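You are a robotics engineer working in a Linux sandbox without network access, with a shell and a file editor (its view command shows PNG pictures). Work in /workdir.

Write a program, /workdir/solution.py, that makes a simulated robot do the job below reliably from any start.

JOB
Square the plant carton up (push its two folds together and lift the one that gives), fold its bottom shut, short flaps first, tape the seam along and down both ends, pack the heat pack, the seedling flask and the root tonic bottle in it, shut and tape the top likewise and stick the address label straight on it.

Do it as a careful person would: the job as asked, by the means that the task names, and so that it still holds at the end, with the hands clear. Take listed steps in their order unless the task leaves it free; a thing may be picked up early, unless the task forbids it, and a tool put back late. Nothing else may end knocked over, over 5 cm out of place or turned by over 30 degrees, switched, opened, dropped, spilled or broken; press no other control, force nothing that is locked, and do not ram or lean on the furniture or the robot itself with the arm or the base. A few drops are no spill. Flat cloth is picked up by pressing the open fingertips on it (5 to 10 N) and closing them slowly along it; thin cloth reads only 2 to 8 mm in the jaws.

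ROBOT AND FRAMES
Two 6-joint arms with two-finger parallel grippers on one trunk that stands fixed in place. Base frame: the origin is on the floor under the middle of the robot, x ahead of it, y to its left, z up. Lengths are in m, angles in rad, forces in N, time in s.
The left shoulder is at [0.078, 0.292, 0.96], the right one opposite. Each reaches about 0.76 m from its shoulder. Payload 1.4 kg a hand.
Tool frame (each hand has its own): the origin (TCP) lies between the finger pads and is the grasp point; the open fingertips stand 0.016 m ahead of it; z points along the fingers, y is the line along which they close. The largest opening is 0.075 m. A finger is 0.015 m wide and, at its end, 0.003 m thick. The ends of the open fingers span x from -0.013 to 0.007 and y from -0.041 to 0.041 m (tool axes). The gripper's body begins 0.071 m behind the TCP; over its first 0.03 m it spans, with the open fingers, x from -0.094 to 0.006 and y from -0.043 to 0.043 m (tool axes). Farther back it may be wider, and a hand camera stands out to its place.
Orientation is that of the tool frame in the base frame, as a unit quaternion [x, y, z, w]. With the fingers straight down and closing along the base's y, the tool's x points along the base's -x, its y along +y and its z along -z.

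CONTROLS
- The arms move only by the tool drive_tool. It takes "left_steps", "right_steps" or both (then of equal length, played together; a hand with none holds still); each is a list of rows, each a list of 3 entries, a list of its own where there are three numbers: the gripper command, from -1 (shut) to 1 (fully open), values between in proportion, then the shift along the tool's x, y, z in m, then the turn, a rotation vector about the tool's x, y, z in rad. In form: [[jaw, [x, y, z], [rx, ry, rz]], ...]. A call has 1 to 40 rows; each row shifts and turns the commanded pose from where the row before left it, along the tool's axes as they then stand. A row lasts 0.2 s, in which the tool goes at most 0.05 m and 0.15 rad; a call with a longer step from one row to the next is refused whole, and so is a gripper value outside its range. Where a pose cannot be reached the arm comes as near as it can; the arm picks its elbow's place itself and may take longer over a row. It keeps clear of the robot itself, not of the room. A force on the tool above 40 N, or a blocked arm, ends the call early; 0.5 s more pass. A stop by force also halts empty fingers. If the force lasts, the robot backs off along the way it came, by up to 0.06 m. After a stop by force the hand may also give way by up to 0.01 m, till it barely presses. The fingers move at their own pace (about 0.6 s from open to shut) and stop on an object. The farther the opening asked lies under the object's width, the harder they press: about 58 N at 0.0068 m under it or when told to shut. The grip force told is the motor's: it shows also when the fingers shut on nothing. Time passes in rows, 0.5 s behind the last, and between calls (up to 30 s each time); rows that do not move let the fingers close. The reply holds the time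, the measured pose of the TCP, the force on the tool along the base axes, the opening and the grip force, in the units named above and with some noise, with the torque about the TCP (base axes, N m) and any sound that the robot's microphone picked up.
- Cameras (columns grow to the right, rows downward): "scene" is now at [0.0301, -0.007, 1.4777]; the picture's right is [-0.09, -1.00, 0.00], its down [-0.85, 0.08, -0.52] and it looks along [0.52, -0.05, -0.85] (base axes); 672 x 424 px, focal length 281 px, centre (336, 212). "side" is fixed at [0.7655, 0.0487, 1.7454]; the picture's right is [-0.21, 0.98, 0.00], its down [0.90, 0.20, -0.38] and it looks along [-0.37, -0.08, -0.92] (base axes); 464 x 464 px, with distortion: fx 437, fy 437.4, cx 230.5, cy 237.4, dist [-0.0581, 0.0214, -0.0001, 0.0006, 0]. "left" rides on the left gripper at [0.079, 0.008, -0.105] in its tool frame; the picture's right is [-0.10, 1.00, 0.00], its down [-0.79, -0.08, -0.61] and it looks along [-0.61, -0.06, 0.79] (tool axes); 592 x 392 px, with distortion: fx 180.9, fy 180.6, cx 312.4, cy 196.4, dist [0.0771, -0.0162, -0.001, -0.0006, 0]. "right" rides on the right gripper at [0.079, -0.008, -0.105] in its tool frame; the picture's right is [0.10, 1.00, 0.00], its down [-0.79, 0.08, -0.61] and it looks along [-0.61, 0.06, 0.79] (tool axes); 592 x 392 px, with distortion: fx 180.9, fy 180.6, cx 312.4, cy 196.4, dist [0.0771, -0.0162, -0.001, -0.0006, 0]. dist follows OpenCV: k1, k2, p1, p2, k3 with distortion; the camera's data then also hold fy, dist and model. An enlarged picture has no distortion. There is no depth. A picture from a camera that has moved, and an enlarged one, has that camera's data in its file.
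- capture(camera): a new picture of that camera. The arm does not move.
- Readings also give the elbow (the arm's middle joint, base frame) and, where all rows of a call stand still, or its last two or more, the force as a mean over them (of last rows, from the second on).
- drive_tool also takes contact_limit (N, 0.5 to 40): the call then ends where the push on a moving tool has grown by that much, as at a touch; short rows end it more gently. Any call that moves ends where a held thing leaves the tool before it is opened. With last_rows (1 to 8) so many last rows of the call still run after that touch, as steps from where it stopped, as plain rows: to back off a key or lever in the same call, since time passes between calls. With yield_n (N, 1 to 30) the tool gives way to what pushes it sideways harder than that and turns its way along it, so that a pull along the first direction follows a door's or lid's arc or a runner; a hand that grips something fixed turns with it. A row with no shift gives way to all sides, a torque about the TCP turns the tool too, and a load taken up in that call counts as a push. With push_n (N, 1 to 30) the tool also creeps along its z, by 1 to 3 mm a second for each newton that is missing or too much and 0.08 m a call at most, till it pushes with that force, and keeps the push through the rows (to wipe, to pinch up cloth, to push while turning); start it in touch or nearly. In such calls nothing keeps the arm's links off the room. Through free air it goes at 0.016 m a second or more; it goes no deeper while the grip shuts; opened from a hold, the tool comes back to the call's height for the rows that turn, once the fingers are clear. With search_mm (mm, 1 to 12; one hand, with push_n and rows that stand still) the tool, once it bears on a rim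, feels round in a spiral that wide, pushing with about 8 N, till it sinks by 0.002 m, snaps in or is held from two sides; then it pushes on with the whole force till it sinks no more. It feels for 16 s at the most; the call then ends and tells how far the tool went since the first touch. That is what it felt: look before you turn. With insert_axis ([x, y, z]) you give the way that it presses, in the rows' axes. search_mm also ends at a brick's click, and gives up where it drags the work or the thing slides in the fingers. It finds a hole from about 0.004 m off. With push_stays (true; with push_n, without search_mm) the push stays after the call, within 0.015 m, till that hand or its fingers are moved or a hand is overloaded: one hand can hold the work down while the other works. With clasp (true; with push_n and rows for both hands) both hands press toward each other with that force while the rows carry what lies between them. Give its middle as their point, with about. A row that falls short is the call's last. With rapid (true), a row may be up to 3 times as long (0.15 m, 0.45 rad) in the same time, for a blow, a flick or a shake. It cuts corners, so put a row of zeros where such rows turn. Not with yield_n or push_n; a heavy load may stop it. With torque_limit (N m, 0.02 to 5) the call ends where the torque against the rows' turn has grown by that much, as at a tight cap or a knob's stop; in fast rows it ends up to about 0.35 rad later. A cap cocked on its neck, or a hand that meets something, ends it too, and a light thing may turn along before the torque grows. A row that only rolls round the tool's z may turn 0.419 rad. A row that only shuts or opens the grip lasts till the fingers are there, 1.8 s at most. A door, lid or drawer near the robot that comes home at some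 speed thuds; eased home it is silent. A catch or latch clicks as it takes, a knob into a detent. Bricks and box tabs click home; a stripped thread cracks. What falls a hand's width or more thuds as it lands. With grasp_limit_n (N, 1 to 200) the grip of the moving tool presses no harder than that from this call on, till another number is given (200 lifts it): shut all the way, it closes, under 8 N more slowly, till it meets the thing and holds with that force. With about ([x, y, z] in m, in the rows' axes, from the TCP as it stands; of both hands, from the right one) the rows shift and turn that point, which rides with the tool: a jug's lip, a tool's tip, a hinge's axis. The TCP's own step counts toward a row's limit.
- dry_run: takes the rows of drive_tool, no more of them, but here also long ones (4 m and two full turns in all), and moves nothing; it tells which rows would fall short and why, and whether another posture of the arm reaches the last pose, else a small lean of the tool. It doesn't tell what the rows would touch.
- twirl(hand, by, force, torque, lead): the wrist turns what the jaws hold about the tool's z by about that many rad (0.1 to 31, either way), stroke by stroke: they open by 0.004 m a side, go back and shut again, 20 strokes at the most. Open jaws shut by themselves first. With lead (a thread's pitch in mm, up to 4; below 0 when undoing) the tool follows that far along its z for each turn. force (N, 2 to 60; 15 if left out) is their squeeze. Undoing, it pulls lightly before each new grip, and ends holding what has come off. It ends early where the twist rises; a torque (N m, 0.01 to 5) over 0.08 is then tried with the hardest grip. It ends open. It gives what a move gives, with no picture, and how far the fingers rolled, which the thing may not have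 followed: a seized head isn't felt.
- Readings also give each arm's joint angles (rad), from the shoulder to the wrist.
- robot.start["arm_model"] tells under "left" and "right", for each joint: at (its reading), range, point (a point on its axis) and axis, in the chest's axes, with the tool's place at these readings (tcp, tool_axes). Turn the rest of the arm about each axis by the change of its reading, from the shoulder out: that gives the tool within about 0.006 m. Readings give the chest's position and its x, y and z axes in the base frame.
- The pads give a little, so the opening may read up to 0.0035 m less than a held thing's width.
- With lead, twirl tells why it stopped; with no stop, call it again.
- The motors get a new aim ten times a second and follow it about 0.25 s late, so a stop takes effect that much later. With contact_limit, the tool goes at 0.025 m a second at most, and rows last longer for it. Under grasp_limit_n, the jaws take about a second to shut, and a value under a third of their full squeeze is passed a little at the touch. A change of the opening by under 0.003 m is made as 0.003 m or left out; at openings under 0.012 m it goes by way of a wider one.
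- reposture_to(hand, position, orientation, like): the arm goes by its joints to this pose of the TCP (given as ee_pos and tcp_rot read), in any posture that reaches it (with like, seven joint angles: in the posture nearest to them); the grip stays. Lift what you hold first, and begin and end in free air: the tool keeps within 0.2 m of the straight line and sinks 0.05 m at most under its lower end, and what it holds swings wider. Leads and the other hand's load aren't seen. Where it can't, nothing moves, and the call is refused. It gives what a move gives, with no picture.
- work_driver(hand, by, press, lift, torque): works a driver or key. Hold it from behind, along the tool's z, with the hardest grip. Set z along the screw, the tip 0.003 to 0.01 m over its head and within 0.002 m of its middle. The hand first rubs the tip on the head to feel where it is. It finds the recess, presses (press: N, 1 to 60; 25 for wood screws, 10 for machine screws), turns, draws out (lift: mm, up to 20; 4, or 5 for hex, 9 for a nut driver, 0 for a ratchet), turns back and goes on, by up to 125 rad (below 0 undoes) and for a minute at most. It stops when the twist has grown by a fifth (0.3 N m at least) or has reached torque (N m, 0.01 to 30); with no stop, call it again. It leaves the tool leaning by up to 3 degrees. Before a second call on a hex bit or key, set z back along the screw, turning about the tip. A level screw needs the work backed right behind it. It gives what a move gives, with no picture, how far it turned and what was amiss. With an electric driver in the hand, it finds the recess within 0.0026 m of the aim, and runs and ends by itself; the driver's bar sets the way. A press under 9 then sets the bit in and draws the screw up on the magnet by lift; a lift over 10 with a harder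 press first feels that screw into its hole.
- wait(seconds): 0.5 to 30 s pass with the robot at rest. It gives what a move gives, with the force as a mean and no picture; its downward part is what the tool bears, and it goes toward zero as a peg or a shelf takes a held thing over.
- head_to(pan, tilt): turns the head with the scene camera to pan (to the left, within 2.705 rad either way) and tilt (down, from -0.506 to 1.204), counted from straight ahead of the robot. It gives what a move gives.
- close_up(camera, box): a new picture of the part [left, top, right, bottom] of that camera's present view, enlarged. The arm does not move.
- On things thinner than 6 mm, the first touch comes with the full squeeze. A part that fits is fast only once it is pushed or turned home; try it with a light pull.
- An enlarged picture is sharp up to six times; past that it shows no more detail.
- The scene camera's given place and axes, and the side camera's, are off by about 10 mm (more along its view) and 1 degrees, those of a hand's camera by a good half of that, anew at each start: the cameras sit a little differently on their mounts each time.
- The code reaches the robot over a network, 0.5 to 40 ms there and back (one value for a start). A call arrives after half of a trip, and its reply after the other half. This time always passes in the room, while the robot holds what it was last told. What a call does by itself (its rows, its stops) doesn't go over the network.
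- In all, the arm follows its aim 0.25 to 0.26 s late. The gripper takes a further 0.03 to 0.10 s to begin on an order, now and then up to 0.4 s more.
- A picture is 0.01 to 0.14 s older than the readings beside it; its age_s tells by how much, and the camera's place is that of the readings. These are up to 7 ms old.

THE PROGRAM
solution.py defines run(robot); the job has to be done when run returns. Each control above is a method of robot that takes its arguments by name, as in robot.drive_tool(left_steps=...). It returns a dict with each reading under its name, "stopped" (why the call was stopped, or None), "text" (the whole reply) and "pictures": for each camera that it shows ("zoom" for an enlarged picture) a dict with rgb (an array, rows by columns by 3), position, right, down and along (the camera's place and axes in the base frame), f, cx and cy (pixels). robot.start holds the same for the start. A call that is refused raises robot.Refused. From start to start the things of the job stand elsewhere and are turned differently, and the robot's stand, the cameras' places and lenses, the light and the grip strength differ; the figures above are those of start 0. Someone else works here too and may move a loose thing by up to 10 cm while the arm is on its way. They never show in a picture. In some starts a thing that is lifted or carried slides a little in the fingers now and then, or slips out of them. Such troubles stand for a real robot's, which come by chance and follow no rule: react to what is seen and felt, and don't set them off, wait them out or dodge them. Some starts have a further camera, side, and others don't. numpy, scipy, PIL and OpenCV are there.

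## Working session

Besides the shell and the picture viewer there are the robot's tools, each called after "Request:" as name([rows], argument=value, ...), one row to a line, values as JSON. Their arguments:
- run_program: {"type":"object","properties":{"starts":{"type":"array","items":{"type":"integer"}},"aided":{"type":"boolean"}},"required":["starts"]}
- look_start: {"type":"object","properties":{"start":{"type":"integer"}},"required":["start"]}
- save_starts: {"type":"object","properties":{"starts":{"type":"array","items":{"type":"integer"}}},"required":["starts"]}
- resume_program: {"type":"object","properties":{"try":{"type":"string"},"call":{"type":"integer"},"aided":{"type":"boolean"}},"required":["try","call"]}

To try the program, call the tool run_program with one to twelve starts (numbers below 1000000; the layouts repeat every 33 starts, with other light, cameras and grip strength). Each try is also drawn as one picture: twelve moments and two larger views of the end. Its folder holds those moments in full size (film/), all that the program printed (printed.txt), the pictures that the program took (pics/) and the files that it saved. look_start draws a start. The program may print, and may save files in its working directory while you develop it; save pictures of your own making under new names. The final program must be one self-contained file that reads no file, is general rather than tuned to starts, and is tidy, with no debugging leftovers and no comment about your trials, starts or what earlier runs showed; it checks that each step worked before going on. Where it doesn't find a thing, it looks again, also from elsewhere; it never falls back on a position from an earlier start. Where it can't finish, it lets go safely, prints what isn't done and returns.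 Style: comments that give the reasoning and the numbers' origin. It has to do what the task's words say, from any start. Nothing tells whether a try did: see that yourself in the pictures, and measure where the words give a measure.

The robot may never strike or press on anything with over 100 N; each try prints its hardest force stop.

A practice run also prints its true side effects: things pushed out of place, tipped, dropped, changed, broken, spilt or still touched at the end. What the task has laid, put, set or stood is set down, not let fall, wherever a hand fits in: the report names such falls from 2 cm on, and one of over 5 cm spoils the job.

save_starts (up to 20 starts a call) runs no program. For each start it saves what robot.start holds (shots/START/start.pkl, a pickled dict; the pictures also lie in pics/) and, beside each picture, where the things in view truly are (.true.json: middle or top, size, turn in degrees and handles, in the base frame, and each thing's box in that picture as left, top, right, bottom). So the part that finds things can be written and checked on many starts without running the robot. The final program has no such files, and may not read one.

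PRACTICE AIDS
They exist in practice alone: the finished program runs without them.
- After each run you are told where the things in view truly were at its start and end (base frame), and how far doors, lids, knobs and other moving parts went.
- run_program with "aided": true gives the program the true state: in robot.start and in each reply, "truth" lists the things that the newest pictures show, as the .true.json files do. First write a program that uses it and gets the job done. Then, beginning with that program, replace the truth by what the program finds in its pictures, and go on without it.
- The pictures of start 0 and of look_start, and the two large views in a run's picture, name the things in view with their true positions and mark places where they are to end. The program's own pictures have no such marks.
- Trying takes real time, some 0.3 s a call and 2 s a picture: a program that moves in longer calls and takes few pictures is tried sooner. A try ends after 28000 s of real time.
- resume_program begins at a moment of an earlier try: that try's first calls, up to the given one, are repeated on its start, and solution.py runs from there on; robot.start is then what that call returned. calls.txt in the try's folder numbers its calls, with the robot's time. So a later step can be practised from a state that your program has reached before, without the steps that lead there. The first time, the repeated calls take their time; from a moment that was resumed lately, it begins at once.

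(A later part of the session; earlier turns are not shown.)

```bash
cd /workdir && cat > /tmp/q.py <<'E'
import pickle,sys,numpy as np
d='/workdir/runs/%03d_start%s'%(int(sys.argv[1]),sys.argv[2]);a,b=int(sys.argv[3]),int(sys.argv[4])
f=lambda v:' '.join('%.1f'%(1000*x) for x in v)
ref={}
for r in pickle.load(open(d+'/rec.pkl','rb')):
    if a<=r['n']<=b and r['name']=='drive_tool':
        x=r['r'];t={t['name']:t for t in x.get('truth',[])};s='%d %s'%(r['n'],''.join(h[0] for h in('left','right') if h+'_steps' in r['args']))
        for h in('left','right'):
            p=np.array(x[h+'_ee_pos']);s+=' | %s F%s'%(f(p-ref.setdefault(h,p)),np.round(x[h+'_contact_force']).astype(int).tolist())
        for k in('back bottom flap','front bottom flap','back wall'):
            c=t.get('plant carton '+k)
            if c: p=np.array(c['centre']);s+=' | %s %s %s'%(k[0]+k[5],f(p-ref.setdefault(k,p)),c['now'])
        print(s.replace(', ',',').replace('.0 ',' '))
E
python3 /tmp/q.py 101 72 229 238; python3 /tmp/q.py 101 66 240 251
```

```text
229 l | 0 0 0 F[0,0,2] | 0 0 0 F[6,2,14] | bb 0 0 0 0.5 | f  0 0 0 0 | bw 0 0 0 178.0
230 l | 9.4 -1.6 1.7 F[-6,2,0] | 0.1 0 -0.1 F[6,1,13] | bb 0 0 0 0.5 | f  0 0 0 -0 | bw 0 0 0 178.0
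231 l | 15.8 24 4.6 F[-5,-6,-2] | 2.1 1.4 0 F[6,2,11] | bb -8 15 1 -2.4 | f  25 13 0 0 | bw -10 -6 0 178.0
232 l | 19.3 -7.5 6 F[-6,8,1] | 5.7 -2.9 0 F[5,-1,13] | bb 9 -1 2 -3 | f  11 -2 0 0 | bw 9 -3 0 178.0
233 l | 29.4 22.5 2.7 F[-2,-5,-5] | 6.9 -2 0.2 F[5,0,10] | bb 0 16 2 -2.7 | f  45 11 0 0 | bw -3 -12 0 178.0
234 l | 27.3 13.1 2.2 F[-5,8,0] | 6.2 -2.1 0 F[4,-1,13] | bb 2 13 1 -1.5 | f  40 10 0 0 | bw -1 -11 0 178.0
235 l | 27.9 15.6 1.9 F[-3,-1,0] | 6.2 -2.1 0 F[4,-1,13] | bb 2 13 1 -1.6 | f  40 10 0 0 | bw -1 -11 0 178.0
236 l | 26.1 15.7 -2.2 F[-2,-1,14] | 6.2 -2.1 0 F[6,0,13] | bb 2 13 1 -1.3 | f  40 10 0 -0.1 | bw -1 -11 0 178.0
237 r | 25.7 16.5 -2.2 F[0,0,14] | 10.4 -1 4.1 F[-10,-8,3] | bb 2 13 1 -1.3 | f  40 10 0 -0.1 | bw -1 -11 0 178.0
238 r | 25.7 16.6 -2.2 F[0,-1,15] | 0.6 -5.5 43.6 F[3,2,-3] | bb 2 13 1 -1.3 | f  40 10 0 -0.1 | bw -1 -11 0 178.0
240 l | 0 0 0 F[0,-3,-5] | 0 0 0 F[0,-2,16] | bb 0 0 0 0.5 | f  0 0 0 0 | bw 0 0 0 178.0
241 l | -2.2 -1.6 -1 F[0,4,-1] | 0 0 0 F[-1,-2,16] | bb 0 0 0 0.5 | f  0 0 0 0 | bw 0 0 0 178.0
242 l | 11.4 -3.7 2.8 F[-5,5,0] | 0 0 0 F[0,-2,15] | bb 0 0 0 -0.4 | f  0 0 0 0 | bw 0 0 0 178.0
243 l | 14.4 16.9 4.7 F[-1,-9,-7] | 0.5 1.9 0.4 F[-1,0,15] | bb -2 10 1 -2.1 | f  8 11 0 0 | bw -3 4 0 178.0
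244 l | 18 -8.8 3.7 F[-7,12,4] | 1.8 0.7 0.5 F[1,-3,15] | bb 1 8 3 -4.5 | f  8 9 0 0 | bw 0 3 0 178.0
245 l | 21.6 14.4 2.8 F[-5,-3,-2] | 2 3.9 0.6 F[0,-2,14] | bb -2 22 3 -4.1 | f  20 22 0 0 | bw -3 8 0 178.0
246 l | 26.9 -11.2 5.7 F[-7,7,1] | 3 2 0.6 F[2,-2,14] | bb 13 9 4 -6.1 | f  1 8 0 0 | bw 11 16 0 178.0
247 l | 27.9 -8.5 1.9 F[-3,-8,0] | 3 2.1 0.6 F[1,-2,15] | bb 12 9 2 -3.8 | f  1 9 0 -0 | bw 11 17 0 178.0
248 l | 27.2 -9.5 2.1 F[-3,-2,0] | 3 2.1 0.6 F[2,-2,14] | bb 12 9 3 -4 | f  1 9 0 -0 | bw 11 17 0 178.0
249 l | 24.2 -11.2 -3.3 F[-4,3,17] | 3.1 2.1 0.5 F[1,-1,15] | bb 12 9 2 -3.3 | f  1 9 0 -0.1 | bw 11 17 0 178.0
250 r | 24.3 -11 -3.3 F[-3,1,18] | 8.6 0.6 6.8 F[-3,-4,2] | bb 12 9 2 -3.3 | f  1 9 0 -0.1 | bw 11 17 0 178.0
251 r | 24.3 -11.1 -3.2 F[-3,1,18] | 2.2 -3.8 44.2 F[0,-1,-3] | bb 12 9 2 -3.3 | f  1 9 0 -0.1 | bw 11 17 0 178.0
```

```bash
cd /workdir && ls && wc -l src/*.py
```

```text
__pycache__
dg
ed.py
exp
last
layouts.pkl
lg
mj
mk
mockparts.py
mockrun
mont
pics
runs
shots
solution.py
src
src_old10
src_old11
src_old12
src_old13
src_old8
src_old9
start0
tg
tl
tools.py
   145 src/a_kin.py
   251 src/b_rig.py
   212 src/c_see.py
   105 src/d_room.py
    97 src/dev.py
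   173 src/e_cal.py
   157 src/f_carton.py
   130 src/f_things.py
   124 src/g_job.py
   120 src/g_look.py
   209 src/h_hold.py
    96 src/h_i_turn.py
   259 src/h_square.py
   110 src/j_fold.py
   286 src/k_tape.py
   205 src/l_pack.py
    82 src/m_label.py
   119 src/x_job.py
  2880 total
```

```bash
cd /workdir && cat src/h_square.py
```

```text
# ------------------------------------------------------------ squaring it up

FLAT_ANGLE = rad(2)
ENTRY_X = 0.374         # from here on the left wrist clears the platform with the fingers as low as 33 degrees
OVERBEND = rad(137)     # as far as the walls go
TIP_MIDDLE = vec(0.002, 0, TIP)
OUTER_TIP = vec(0.002, -MAX_OPENING / 2, TIP)       # the tip of the right hand's right finger
UPPER_EDGE = vec(0.002, 0.003, TIP)                 # of the shut fingertips
LOWER_EDGE = vec(0.002, -0.003, TIP)
PIN = 18
SET_TIME = 6            # s that a crease is held bent, for it takes its set slowly
LEANS = np.radians((35, 27, 20, 12))                # the more the lifting finger leans, the less it needs friction


def rest_angle(bent):
    """Where the walls come to rest after they were bent this far."""
    return bent - rad(44) - rad(11) * math.cos(bent - rad(44))


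def lifting_pose(C, angle, lean, pitch, off=0.0, x=-0.11):
    """The right hand with its outer finger against the right fold, as the right wall stands at this angle.

    The fold rests on the pad at first, the tip just under it; later the tip bears on the wall's face.
    """
    s = min(1.0, angle / rad(50))
    reach = 0.148 + off - (0.005 * math.tan(lean)) * (1 - s) - 0.008 * s
    lean += s * (LEANS[0] - lean)
    point = (x, -0.035 - reach * math.cos(angle) - 0.003 * math.sin(angle), 0.002 + reach * math.sin(angle) * (1 - 0.2 * (1 - s)))
    return tip_pose(apply(C, point), C[:3, :3] @ rot(EY, -pitch + s * (pitch - 0.2)) @ rot(EX, lean) @ frame(-UP, EY), OUTER_TIP)


class Squaring(Turning):
    """The steps that turn the flat carton into a square tube."""

    def flat_goal(self, now):
        """Where the flat carton leaves room for both hands, with a free way there."""
        others = [t for name, t in self.things.items() if name not in ("carton", *ITEMS)]
        prints = [t.footprint() for name, t in self.things.items() if name in ("feeder", "gun")]
        far = max(self.table_edge + 0.395, corners(flat_pose(*now), FLAT_HALF)[:, 0].max())
        hand = hand_balls(MAX_OPENING)

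        def gaps(place):
            return vec(*(Thing(flat_pose(*place), (*FLAT_HALF, 1.0)).gap(balls) for balls in prints))

        need = np.minimum(gaps(now), 0.012)

        def cost(goal):
            way = np.array([gaps(now + s * (goal - now)) for s in (0.25, 0.5, 0.75, 1.0)])
            C = flat_pose(*goal)
            room = clearance(placed_balls(lifting_pose(C, 0.0, LEANS[-1], 0.6, 0.012), hand), others)
            return -(0.08 * abs(goal[2] - 0.05) + 0.05 * np.linalg.norm(goal[:2] - now[:2]) + 0.1 * abs(goal[1])
                     + 5 * max(0, ENTRY_X - (goal[0] - FLAT_HALF[0] * math.cos(goal[2])))
                     + 5 * max(0, corners(C, FLAT_HALF)[:, 0].max() - far) + 0.3 * max(0, goal[0] - 0.515)
                     + 5 * np.maximum(need - way.min(0), 0).sum() + 2 * max(0, 0.01 - room) + 0.3 * max(0, 0.035 - room))

        steps = [(0.02, 0, 0), (0, 0.02, 0), (0, 0, 0.1), (0, 0.02, 0.1), (0, 0.02, -0.1), (0.02, 0, 0.1), (0.02, 0, -0.1)]
        return max((climb(cost, (max(now[0], 0.505), now[1], yaw), steps, 4) for yaw in (0.05, now[2])), key=lambda r: r[1])[0]

    def slide_flat(self, goal):
        """Both hands press their shut fingertips on the flat carton and draw it along."""
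        now, arms = self.carton.as_flat(), self.rig.arms
        way = [now] + line(now, flat_pose(*goal), 0.012, 0.05)
        spots = ([vec(-0.07, 0.135, FLAT_TOP - 0.003)], [vec(-0.07, y, FLAT_TOP) for y in (-0.025, -0.08)])
        options = {arm: [[tip_pose(apply(C, spot), rot(UP, -heading * SIDE[arm.hand]) @ rot(EY, -lean) @ frame(-UP, EY)) for C in way]
                         for lean in (0.4, 0.55, 0.7) for heading in (0.55, 0.8, 0.3) for spot in own] for arm, own in zip(arms, spots)}
        *chosen, room = self.best_ways({arm: [[shifted(path[0], 0.06 * UP), path[0], path[-1]] for path in paths] for arm, paths in options.items()},
                                       [lying(C, 0.0) for C in (now, now, way[-1])], dict.fromkeys(arms, 0.0), 0.008)
        note("slide flat", chosen, room)
        holds = {arm: options[arm][i] for arm, i in zip(arms, chosen)}
        for arm, path in holds.items():
            arm.jaw, arm.push_at = SHUT, TIP_MIDDLE
            self.travel(arm, shifted(path[0], 0.06 * UP))
        self.check_carton()
        self.rig.move_both(*(path[0] for path in holds.values()), step=0.02)
        self.rig.move_both(*(arm.aim for arm in arms), pushes=(-7 * UP, -7 * UP))
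        drags = [2 * unit((path[-1] - path[0])[:3, 3]) - 7 * UP for path in holds.values()]
        self.rig.play({arm: path[1:] for arm, path in holds.items()}, {arm: [drag] * (len(way) - 1) for arm, drag in zip(arms, drags)})
        behind = [np.clip((arm.aim - arm.read())[:3, 3], -0.015, 0.015) * (1, 1, 0) for arm in arms]
        note("behind", behind)
        self.rig.move_both(*(shifted(arm.aim, d) for arm, d in zip(arms, behind)), step=0.005, pushes=drags)
        self.rig.move_both(*(path[-1] for path in holds.values()))
        self.rig.move_both(*(shifted(arm.aim, 0.06 * UP) for arm in arms))
        self.set_carton(lying(way[-1], FLAT_ANGLE))

    def lay_flat_carton(self):
        for slides_left in (3, 2, 1, 0):
            self.park()
            now = see_flat(self.eyes)[0]
            if now is None:
                raise Failed("the flat carton is not to be seen")
            self.set_carton(lying(flat_pose(*now), FLAT_ANGLE))
            goal = self.flat_goal(now)
            note("flat", now, goal)
            if not slides_left or np.all(np.abs(goal - now) < (0.006, 0.015, 0.08)):
                return
            self.slide_flat(goal)

    def plan_lift(self, C, beside):
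        """The right hand's lean and pitch with most room at the fold, of those that keep off the left arm; and that room."""
        right, best = self.rig.right, (-1.0, None)
        for lift in [(lean, pitch) for lean in LEANS for pitch in (0.2, 0.4, 0.6)]:
            room = min(0.008, self.gap(right, lifting_pose(C, 0.0, *lift, 0.012), ("table", "carton", "arm"), MAX_OPENING))
            if room > best[0] and all(balls_gap(self.balls(right, lifting_pose(C, rad(a), *lift), MAX_OPENING), beside) > 0.002
                                      for a in (0, 15, 30, 50, 90, 135)):
                best = (room, lift)
        return best

    def entry_axes(self, C):
        """The left hand's axes, as low as may be, that leave both hands room to work."""
        left, best = self.rig.left, (-0.005, None)
        for pitch, heading in ((p, h) for p in np.radians(np.arange(32, 60, 2)) for h in (-0.2, -0.1, 0.0, 0.1, 0.2)):
            R = rot(UP, heading) @ rot(EY, pitch) @ frame(EX, UP)
            T = tip_pose(apply(C, (-FLAT_HALF[0] - 0.006, 0, 0.005)), R, UPPER_EDGE)
            if self.gap(left, T, ("table", "carton", "arm"), 0.0) > 0.008:
                room = self.plan_lift(C, self.balls(left, shifted(T, 0.02 * C[:3, 0]), 0.0))[0]
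                if room > best[0] + 0.004:
                    best = (room, R)
                if room > 0.004:
                    break
        if best[1] is None:
            raise Failed("the hands find no room at the flat carton")
        return best[1]

    def pin_lower_layer(self, R):
        """Work the left fingertips in between the two layers and press the lower one on the table.

        Without that the stiff creases keep the carton flat, and it would rise as one with the lifted fold.
        """
        left, right = self.rig.arms
        C = self.carton.as_flat()
        X, Y = C[:3, 0], C[:3, 1]
        left.jaw, right.jaw = SHUT, OPEN
        left.push_at, right.push_at = UPPER_EDGE, TIP_MIDDLE

        def tips(depth, z, y=0.0):
            return tip_pose(apply(C, (depth - FLAT_HALF[0], y, z)), R, UPPER_EDGE)

        steady = max((tip_pose(apply(C, (0.0, -0.02, FLAT_TOP)), rot(UP, heading) @ rot(EY, -lean) @ frame(-UP, EY))
                      for heading in (1.3, 1.1, 0.9) for lean in (0.55, 0.7)),
                     key=lambda T: min(right.margin(shifted(T, 0.05 * UP)), 0.15))
        self.travel(left, tips(-0.006, 0.05))
        self.travel(right, shifted(steady, 0.05 * UP))
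        self.check_carton()
        right.move(steady, step=0.02)
        right.move(steady, push=-17 * UP - 6 * X)
        before = right.read()[:3, 3]
        left.move(tips(-0.006, 0.012), step=0.015)
        left.settle(0.0007)
        left.move(tips(-0.006, 0.0055), step=0.003)
        left.settle(0.0007)
        note("at edge", apply(inv(C) @ left.read(), UPPER_EDGE))
        left.move(tips(0.005, 0.008), step=0.002, push=3 * X)
        note("entered", apply(inv(C) @ left.read(), UPPER_EDGE))
        gave = 0.0
        for k, depth in enumerate((0.010, 0.015, 0.019, 0.022, 0.024, 0.026, 0.028, 0.03)):     # sawing eases the friction
            y = 0.02 * (-1) ** k
            left.move(tips(depth + gave, 0.011, y), step=0.008, push=5 * X + UP + 2 * np.sign(y) * Y)
            gave = (right.read()[:3, 3] - before) @ X
            reached = apply(inv(C) @ left.read(), UPPER_EDGE)[0] + FLAT_HALF[0] - gave
            note("saw", depth, reached, right.read()[:3, 3] - before, apply(inv(C) @ left.read(), UPPER_EDGE))
            if DEBUG: DEBUG("saw")
            if reached > 0.016:
                break
        left.move(tips(depth + gave, 0.01, -0.1 * y), step=0.008, push=4 * X - 2 * np.sign(y) * Y)
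        left.move(tips(depth + gave, 0.0085), push=4 * X)
        left.push_at = LOWER_EDGE
        left.move(left.read(), push=-PIN * UP + X)
        note("pinned", apply(inv(C) @ left.read(), left.push_at), right.read()[:3, 3] - before)
        right.move(right.aim)
        right.move_by(0.05 * UP)
        self.park(right)
        view = self.eyes.close(corners(C, FLAT_HALF), margin=0.1)
        seen = fit_flat(view, vec(*(C[:2, 3] + gave * X[:2]), yaw_of(C)), ~covered(view, self.hiding(), 0.015))
        note("flat now", vec(*C[:2, 3], yaw_of(C)), seen, apply(inv(flat_pose(*seen)) @ left.read(), LOWER_EDGE))
        if DEBUG: DEBUG("pinned")
        self.set_carton(lying(flat_pose(*seen), FLAT_ANGLE))
        if apply(inv(flat_pose(*seen)) @ left.read(), LOWER_EDGE)[0] < -FLAT_HALF[0] - 0.002:
            raise Mishap("the fingertips did not get into the carton")

    def open_carton(self):
        """Lift the right fold, pressing it toward the left one, and bend the walls up."""
        (left, right), C = self.rig.arms, self.carton.as_flat()
        room, lift = self.plan_lift(C, self.balls(left))
        note("lift", room, lift)
        if room < -0.005:
            raise Mishap("the right hand finds no room at the fold")
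        right.push_at = OUTER_TIP
        beside = lifting_pose(C, 0.0, *lift, 0.01)
        self.travel(right, shifted(beside, 0.09 * UP))
        right.move(shifted(beside, 0.01 * UP))
        right.settle()
        right.move(beside, step=0.004)
        right.move(lifting_pose(C, 0.0, *lift), step=0.003, push=6 * C[:3, 1])
        self.bend_walls(C, lift, 0.0, rad(97))

    def bend_walls(self, C, lift, start, end):
        """Turn the right wall from start to end, follow it back as it springs, and take both hands off."""
        (left, right), Y = self.rig.arms, C[:3, 1]
        angles = np.linspace(start, end, math.ceil((end - start) / rad(3)) + 1)[1:]
        # The creases yield at about 3 N across the wall; a squeeze keeps the fold from slipping off the pad.
        self.rig.play({right: [lifting_pose(C, a, *lift) for a in angles]},
                      {right: [3 * (UP * math.cos(a) + Y * math.sin(a)) + 6 * Y * max(0, math.cos(a)) ** 4 for a in angles]})
        self.rig.call("wait", seconds=SET_TIME)
        if DEBUG: DEBUG("bent")
        rest = rest_angle(end)
        right.move(*(lifting_pose(C, a, *lift) for a in np.linspace(end, rest + rad(5), 11)))
        right.move(shifted(right.aim, -0.04 * Y), shifted(right.aim, -0.06 * Y + 0.05 * UP), step=0.015)
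        left.move(left.aim)
        out = -FLAT_HALF[0] - 0.008 - apply(inv(C) @ left.aim, LOWER_EDGE)[0]
        left.move(shifted(left.aim, 0.012 * UP), shifted(left.aim, 0.03 * UP + out * C[:3, 0]), step=0.015)
        self.set_carton(lying(C, rest))

    def plan_overbend(self, carton):
        """The room counts that for the next step too, which saves a push."""
        (left, right), C, angles = self.rig.arms, carton.as_flat(), np.linspace(carton.angle, OVERBEND, 4)
        pins = [tip_pose(apply(C, (x, y, BOARD)), rot(UP, heading) @ rot(EY, pitch) @ frame(EX, UP), LOWER_EDGE)
                for x in (-0.10, -0.11) for y in (0.07, 0.09, 0.11) for pitch in np.radians((34, 42, 50)) for heading in (0, -0.3, 0.3)]
        lifts = [(lean, pitch, 0.0, x) for x in (-0.01, -0.04, -0.08) for lean in LEANS[:2] for pitch in (0.2, 0.5)]
        i, k, room = self.best_ways({left: [[T] * 4 for T in pins], right: [[lifting_pose(C, a, *lift) for a in angles] for lift in lifts]},
                                    [lying(C, a) for a in angles], {left: 0.0, right: MAX_OPENING}, 0.012)
        note("overbend", carton.T[:2, 3], i, k, room)
        if room > 0.002:        # it cannot exceed the board's thickness
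            room = self.plan_turn(0, self.spot(FOLDING_SPOT), lying(C, math.pi / 2))[0]
        return room, pins[i], lifts[k]

    def overbend(self):
        """Pin the floor of the half-open tube and bend the walls on past square, as far as they spring back."""
        _, pin, lift = self.with_room(self.plan_overbend)
        (left, right), C, angle = self.rig.arms, self.carton.as_flat(), self.carton.angle
        X, Y = C[:3, 0], C[:3, 1]
        left.jaw, right.jaw, left.push_at, right.push_at = SHUT, OPEN, LOWER_EDGE, OUTER_TIP
        beside = shifted(lifting_pose(C, angle, *lift), -0.02 * Y)
        self.travel(right, shifted(beside, 0.04 * UP - 0.02 * Y))
        self.travel(left, shifted(pin, 0.035 * UP - 0.04 * X))
        left.move(shifted(pin, 0.014 * UP - 0.03 * X), shifted(pin, 0.014 * UP), pin, step=0.015)
        left.move(left.aim, push=-14 * UP)
        right.move(beside, step=0.015)
        self.bend_walls(C, lift, angle, OVERBEND)

    def square_up(self):
        for _ in range(5):
            if self.carton.angle > rad(25):
                break
            self.lay_flat_carton()
            self.pin_lower_layer(self.entry_axes(self.carton.as_flat()))
            self.open_carton()
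            self.park(self.rig.right, self.rig.left)
            self.see_carton(shear=True)
        else:
            raise Failed("the carton does not open")
        for _ in range(5):
            self.overbend()
            self.park(self.rig.right, self.rig.left)
            self.see_carton(shear=True)
            if self.carton.angle > rad(86):
                return
        raise Failed("the carton does not stay square")
```

```bash
cd /workdir && cat src/b_rig.py
```

```text
# ------------------------------------------------------------------- motion

HANDS = ("left", "right")
OPEN, SHUT = 1.0, -1.0
MAX_OPENING = 0.075
TIP = 0.016                                 # the fingertips' place along the tool's z
STIFFNESS = vec(80, 80, 80, 12, 12, 12)     # N m per rad: each joint's torque over its lag, from the readings
LAG = vec(0.004, 0.011, 0.009, 0.010, 0.010, 0.008)     # rad by which friction holds each joint back
MOST_GIVE = vec(0.098, 0.31)                # m and rad: a tool that stands farther short of its command counts as blocked


class Failed(Exception):
    """A step did not work."""


class Mishap(Failed):
    """A step did not work, but may do so when it is tried again from a new look."""


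def jaw_for(width):
    return float(np.clip(2 * width / MAX_OPENING - 1, -1, 1))


def line(A, B, step=0.03, turn=0.12):
    """Poses from A (left out) to B, no more than step (m) and turn (rad) apart."""
    d, a = apart(A, B)
    n = max(1, math.ceil(max(d / step, a / turn) - 1e-6))
    return [blend(A, B, (i + 1) / n) for i in range(n)]


def through(A, ways, step=0.03, turn=0.12):
    out = []
    for B in ways:
        out += line(A, B, step, turn)
        A = B
    return out


class Arm:
    """One arm, steered by true tool poses in the base frame.

    The motors' readings differ from true poses by the joints' zero offsets and a shift of the whole arm.
    The joints are soft springs with friction, so the command is the aim plus what each joint will lag by:
    its friction, the load's weight and the push that is wanted.
    """

    def __init__(self, rig, hand):
        self.rig, self.hand = rig, hand
        self.offset, self.shift = np.zeros(6), np.zeros(3)
        self.jaw = jaw_for(self.opening())
        self.weight, self.weight_at = 0.0, np.zeros(3)
        self.push_at = vec(0, 0, TIP)       # where in the tool frame a push acts
        self.load = None                    # the name of what the jaws hold
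        self.told, self.told_is_sure = self.motor_pose(), True
        self.restart()

    def restart(self):
        """Aim at where the arm is, with no push, as at the start and after a stop."""
        self.aim = self.read()
        self.lead, self.trim = np.zeros(6), np.zeros(6)
        self.push = np.zeros(3)

    def confirm_told(self):
        """In free air: give the commanded pose outright, for after a stop it is only known roughly."""
        if not self.told_is_sure:
            self.rig.call("reposture_to", hand=self.hand, position=self.told[:3, 3].tolist(),
                          orientation=Rotation.from_matrix(self.told[:3, :3]).as_quat().tolist())
            self.told_is_sure = True

    def motor_pose(self):
        reply = self.rig.reply
        return pose(reply[self.hand + "_ee_pos"], Rotation.from_quat(reply[self.hand + "_tcp_rot"]).as_matrix())

    def joints(self):
        return ik(self.hand, self.motor_pose())[0]

    def tool_at(self, q):
        return shifted(fk(self.hand, q + self.offset), self.shift)

    def read(self):
        return self.tool_at(self.joints())

    def solve(self, T):
        """The motors' angles for a true pose, and their margin to the joints' ends."""
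        q, margin = ik(self.hand, shifted(T, -self.shift), self.offset)
        return q - self.offset, margin

    def margin(self, T):
        return self.solve(T)[1]

    def set_offset(self, offset, shift):
        q = self.solve(self.aim)[0]
        self.offset, self.shift = offset, shift
        self.aim = self.tool_at(q)

    def opening(self):
        return self.rig.reply[self.hand + "_opening"]

    def force(self):
        return np.array(self.rig.reply[self.hand + "_contact_force"])

    def is_squeezing(self):
        """Jaws that are told to stop just short of shut press only if something is between them."""
        return self.rig.reply[self.hand + "_gripper_force"] > 3

    def command(self, T, push):
        """Take T as the next aim; returns the motor pose to ask for."""
        q = self.solve(T)[0]
        change = q - self.solve(self.aim)[0]
        self.aim = T
        self.lead = np.clip(self.lead + 10 * change, -LAG, LAG)
        self.trim = self.trim * math.exp(-np.linalg.norm(change) / 0.5)     # a trim holds near its posture only
        tool, points, axes = chain(self.hand, q + self.offset)
        moment = (np.cross(apply(tool, self.push_at) - points, push)
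                  + np.cross(apply(tool, self.weight_at) - points, self.weight * UP))
        give = np.sum(axes * moment, 1) / STIFFNESS
        give += self.lead + self.trim
        q = q + give / max(1.0, *(apart(tool, fk(self.hand, q + self.offset + give)) / MOST_GIVE))
        return fk(self.hand, np.clip(q, Q_LOW + 0.005, Q_HIGH - 0.005))

    def move(self, *ways, step=0.03, turn=0.12, push=None, **options):
        """Along straight lines; the push (N, base axes) changes evenly to the one given, or to none."""
        return self.rig.play({self: through(self.aim, ways, step, turn)}, {self: push}, **options)

    def move_by(self, d, **options):
        return self.move(shifted(self.aim, d), **options)

    def arc(self, T, start=None):
        """The path to T that is straight in the joints; unlike a straight line it never leaves their range."""
        a, b = self.solve(self.aim if start is None else start)[0], self.solve(T)[0]
        fine = [self.tool_at(a + (b - a) * s) for s in np.linspace(0, 1, 21)]
        worst = np.max([apart(A, B) for A, B in zip(fine, fine[1:])], axis=0)
        n = max(1, math.ceil(20 * max(worst[0] / 0.035, worst[1] / 0.11)))
        return [self.tool_at(a + (b - a) * (i + 1) / n) for i in range(n)]

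    def swing(self, T):
        return self.rig.play({self: self.arc(T)})

    def grip(self, jaw, force=None):
        self.jaw = jaw
        options = {} if force is None else {"grasp_limit_n": force}
        self.rig.play({self: [self.aim]}, {self: self.push}, **options)
        return self.opening()

    def settle(self, tolerance=0.001, tries=4):
        """In free air: trim each joint until the tool reads its aim."""
        for _ in range(tries):
            d, a = apart(self.read(), self.aim)
            if d < tolerance and a < 12 * tolerance:
                break
            error = self.solve(self.aim)[0] - self.joints()
            off = np.abs(error) > tolerance * vec(1, 1, 1, 2, 2, 5)
            self.lead = np.where(off, 0.8 * LAG * np.sign(error), self.lead)
            self.trim = np.clip(self.trim + np.where(off, error, 0) * 0.9, -0.1, 0.1)
            aim = self.aim
            try:
                self.rig.play({self: [aim]}, {self: self.push})
            except Mishap as stop:      # a loaded arm that hardly moves can pass for blocked
                if "blocked" not in str(stop):
                    raise
                self.told = self.command(aim, self.push)
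                self.confirm_told()
                break


class Rig:
    """The robot with its two arms and its last readings."""

    def __init__(self, robot):
        self.robot = robot
        self.reply = robot.start
        self.left, self.right = self.arms = [Arm(self, hand) for hand in HANDS]

    def arm(self, hand):
        return self.left if hand == "left" else self.right

    def call(self, name, **args):
        reply = getattr(self.robot, name)(**args)
        if "left_ee_pos" in reply:
            self.reply = reply
        return reply

    def play(self, paths, pushes=None, **options):
        """Run each arm's poses, one a row, side by side; a push is one force to change to, or one for each row."""
        n, commands = max(len(p) for p in paths.values()), {}
        for arm, path in paths.items():
            push = (pushes or {}).get(arm)
            push = np.zeros(3) if push is None else np.asarray(push, float)
            pushed = push if push.ndim == 2 else np.linspace(arm.push, push, n + 1)[1:]
            commands[arm] = [arm.command(path[min(i, len(path) - 1)], pushed[i]) for i in range(n)]
            arm.push = pushed[-1]
        try:
            while n:
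                held = {arm: [arm.told] * n for arm in self.arms}
                done = self.drive(commands, options)
                if self.reply["stopped"]:       # a harmless stop, after which both arms need their commands again
                    commands, done = {**held, **commands}, min(done, n - 1)
                commands, n = {arm: c[done:] for arm, c in commands.items()}, n - done
        except Mishap:
            for arm in self.arms if self.reply["stopped"] else paths:
                arm.restart()
            raise

    def drive(self, commands, options):
        """Send as many of these motor poses as one call takes, and return how many are behind us.

        drive_tool's rows count from the commanded pose, which the robot does not tell, so it is tracked here.
        """
        poses, ends = {arm: [arm.told] for arm in commands}, []
        for goals in zip(*commands.values()):
            parts = max(len(line(p[-1], T, 0.048, 0.145)) for p, T in zip(poses.values(), goals))
            if ends and ends[-1] + parts > 40:
                break
            for p, T in zip(poses.values(), goals):
                p += [blend(p[-1], T, (k + 1) / parts) for k in range(parts)]
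            ends.append(len(p) - 1)
        reply = self.call("drive_tool", **options, **{
            arm.hand + "_steps": [[arm.jaw, D[:3, 3].tolist(), rotvec(D[:3, :3]).tolist()] for D in map(np.matmul, map(inv, p), p[1:])]
            for arm, p in poses.items()})
        # A stop ends the call, and so does a row that falls short.
        stop = re.match(r"stopped in row (\d+) \((left|right)", reply["stopped"] or "")
        short = {hand: (int(row), float(d), float(a)) for hand, row, d, a in re.findall(
            r"(left|right) hand out of reach.*?row (\d+).*?short by ([\d.]+) m and ([\d.]+) rad", reply["text"])}
        row = int(stop[1]) if stop else min((s[0] for s in short.values()), default=ends[-1])
        for arm, p in poses.items():
            arm.told = p[row]
            if arm.hand in short:
                d, a = apart(p[row - 1], p[row])
                back = short[arm.hand][1] / d if d > 0.2 * a else short[arm.hand][2] / max(a, 1e-6)
                arm.told = blend(p[row], p[row - 1], min(1.0, back))
            arm.told_is_sure &= not short
        for arm in self.arms if reply["stopped"] else ():       # a stop resets both commands to the measured poses
            arm.told, arm.told_is_sure = arm.motor_pose(), False
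        # Fingers that merely lose touch with something count as having lost a held thing, too.
        if reply["stopped"] and not (stop and "held thing" in reply["stopped"] and self.arm(stop[2]).load is None):
            raise Mishap(reply["stopped"])
        if any(d > 0.015 or a > 0.08 for _, d, a in short.values()):
            raise Mishap("an arm was held back short of its aim")
        return max(1, sum(end <= row for end in ends))

    def move_both(self, left, right, step=0.03, turn=0.12, pushes=(None, None), **options):
        goals = dict(zip(self.arms, (left, right)))
        n = max(len(line(arm.aim, T, step, turn)) for arm, T in goals.items())
        return self.play({arm: [blend(arm.aim, T, (i + 1) / n) for i in range(n)] for arm, T in goals.items()},
                         dict(zip(self.arms, pushes)), **options)

    def picture(self, camera, box=None):
        if box is None:
            return self.call("capture", camera=camera)["pictures"][camera]
        return self.call("close_up", camera=camera, box=[int(round(v)) for v in box])["pictures"]["zoom"]
```

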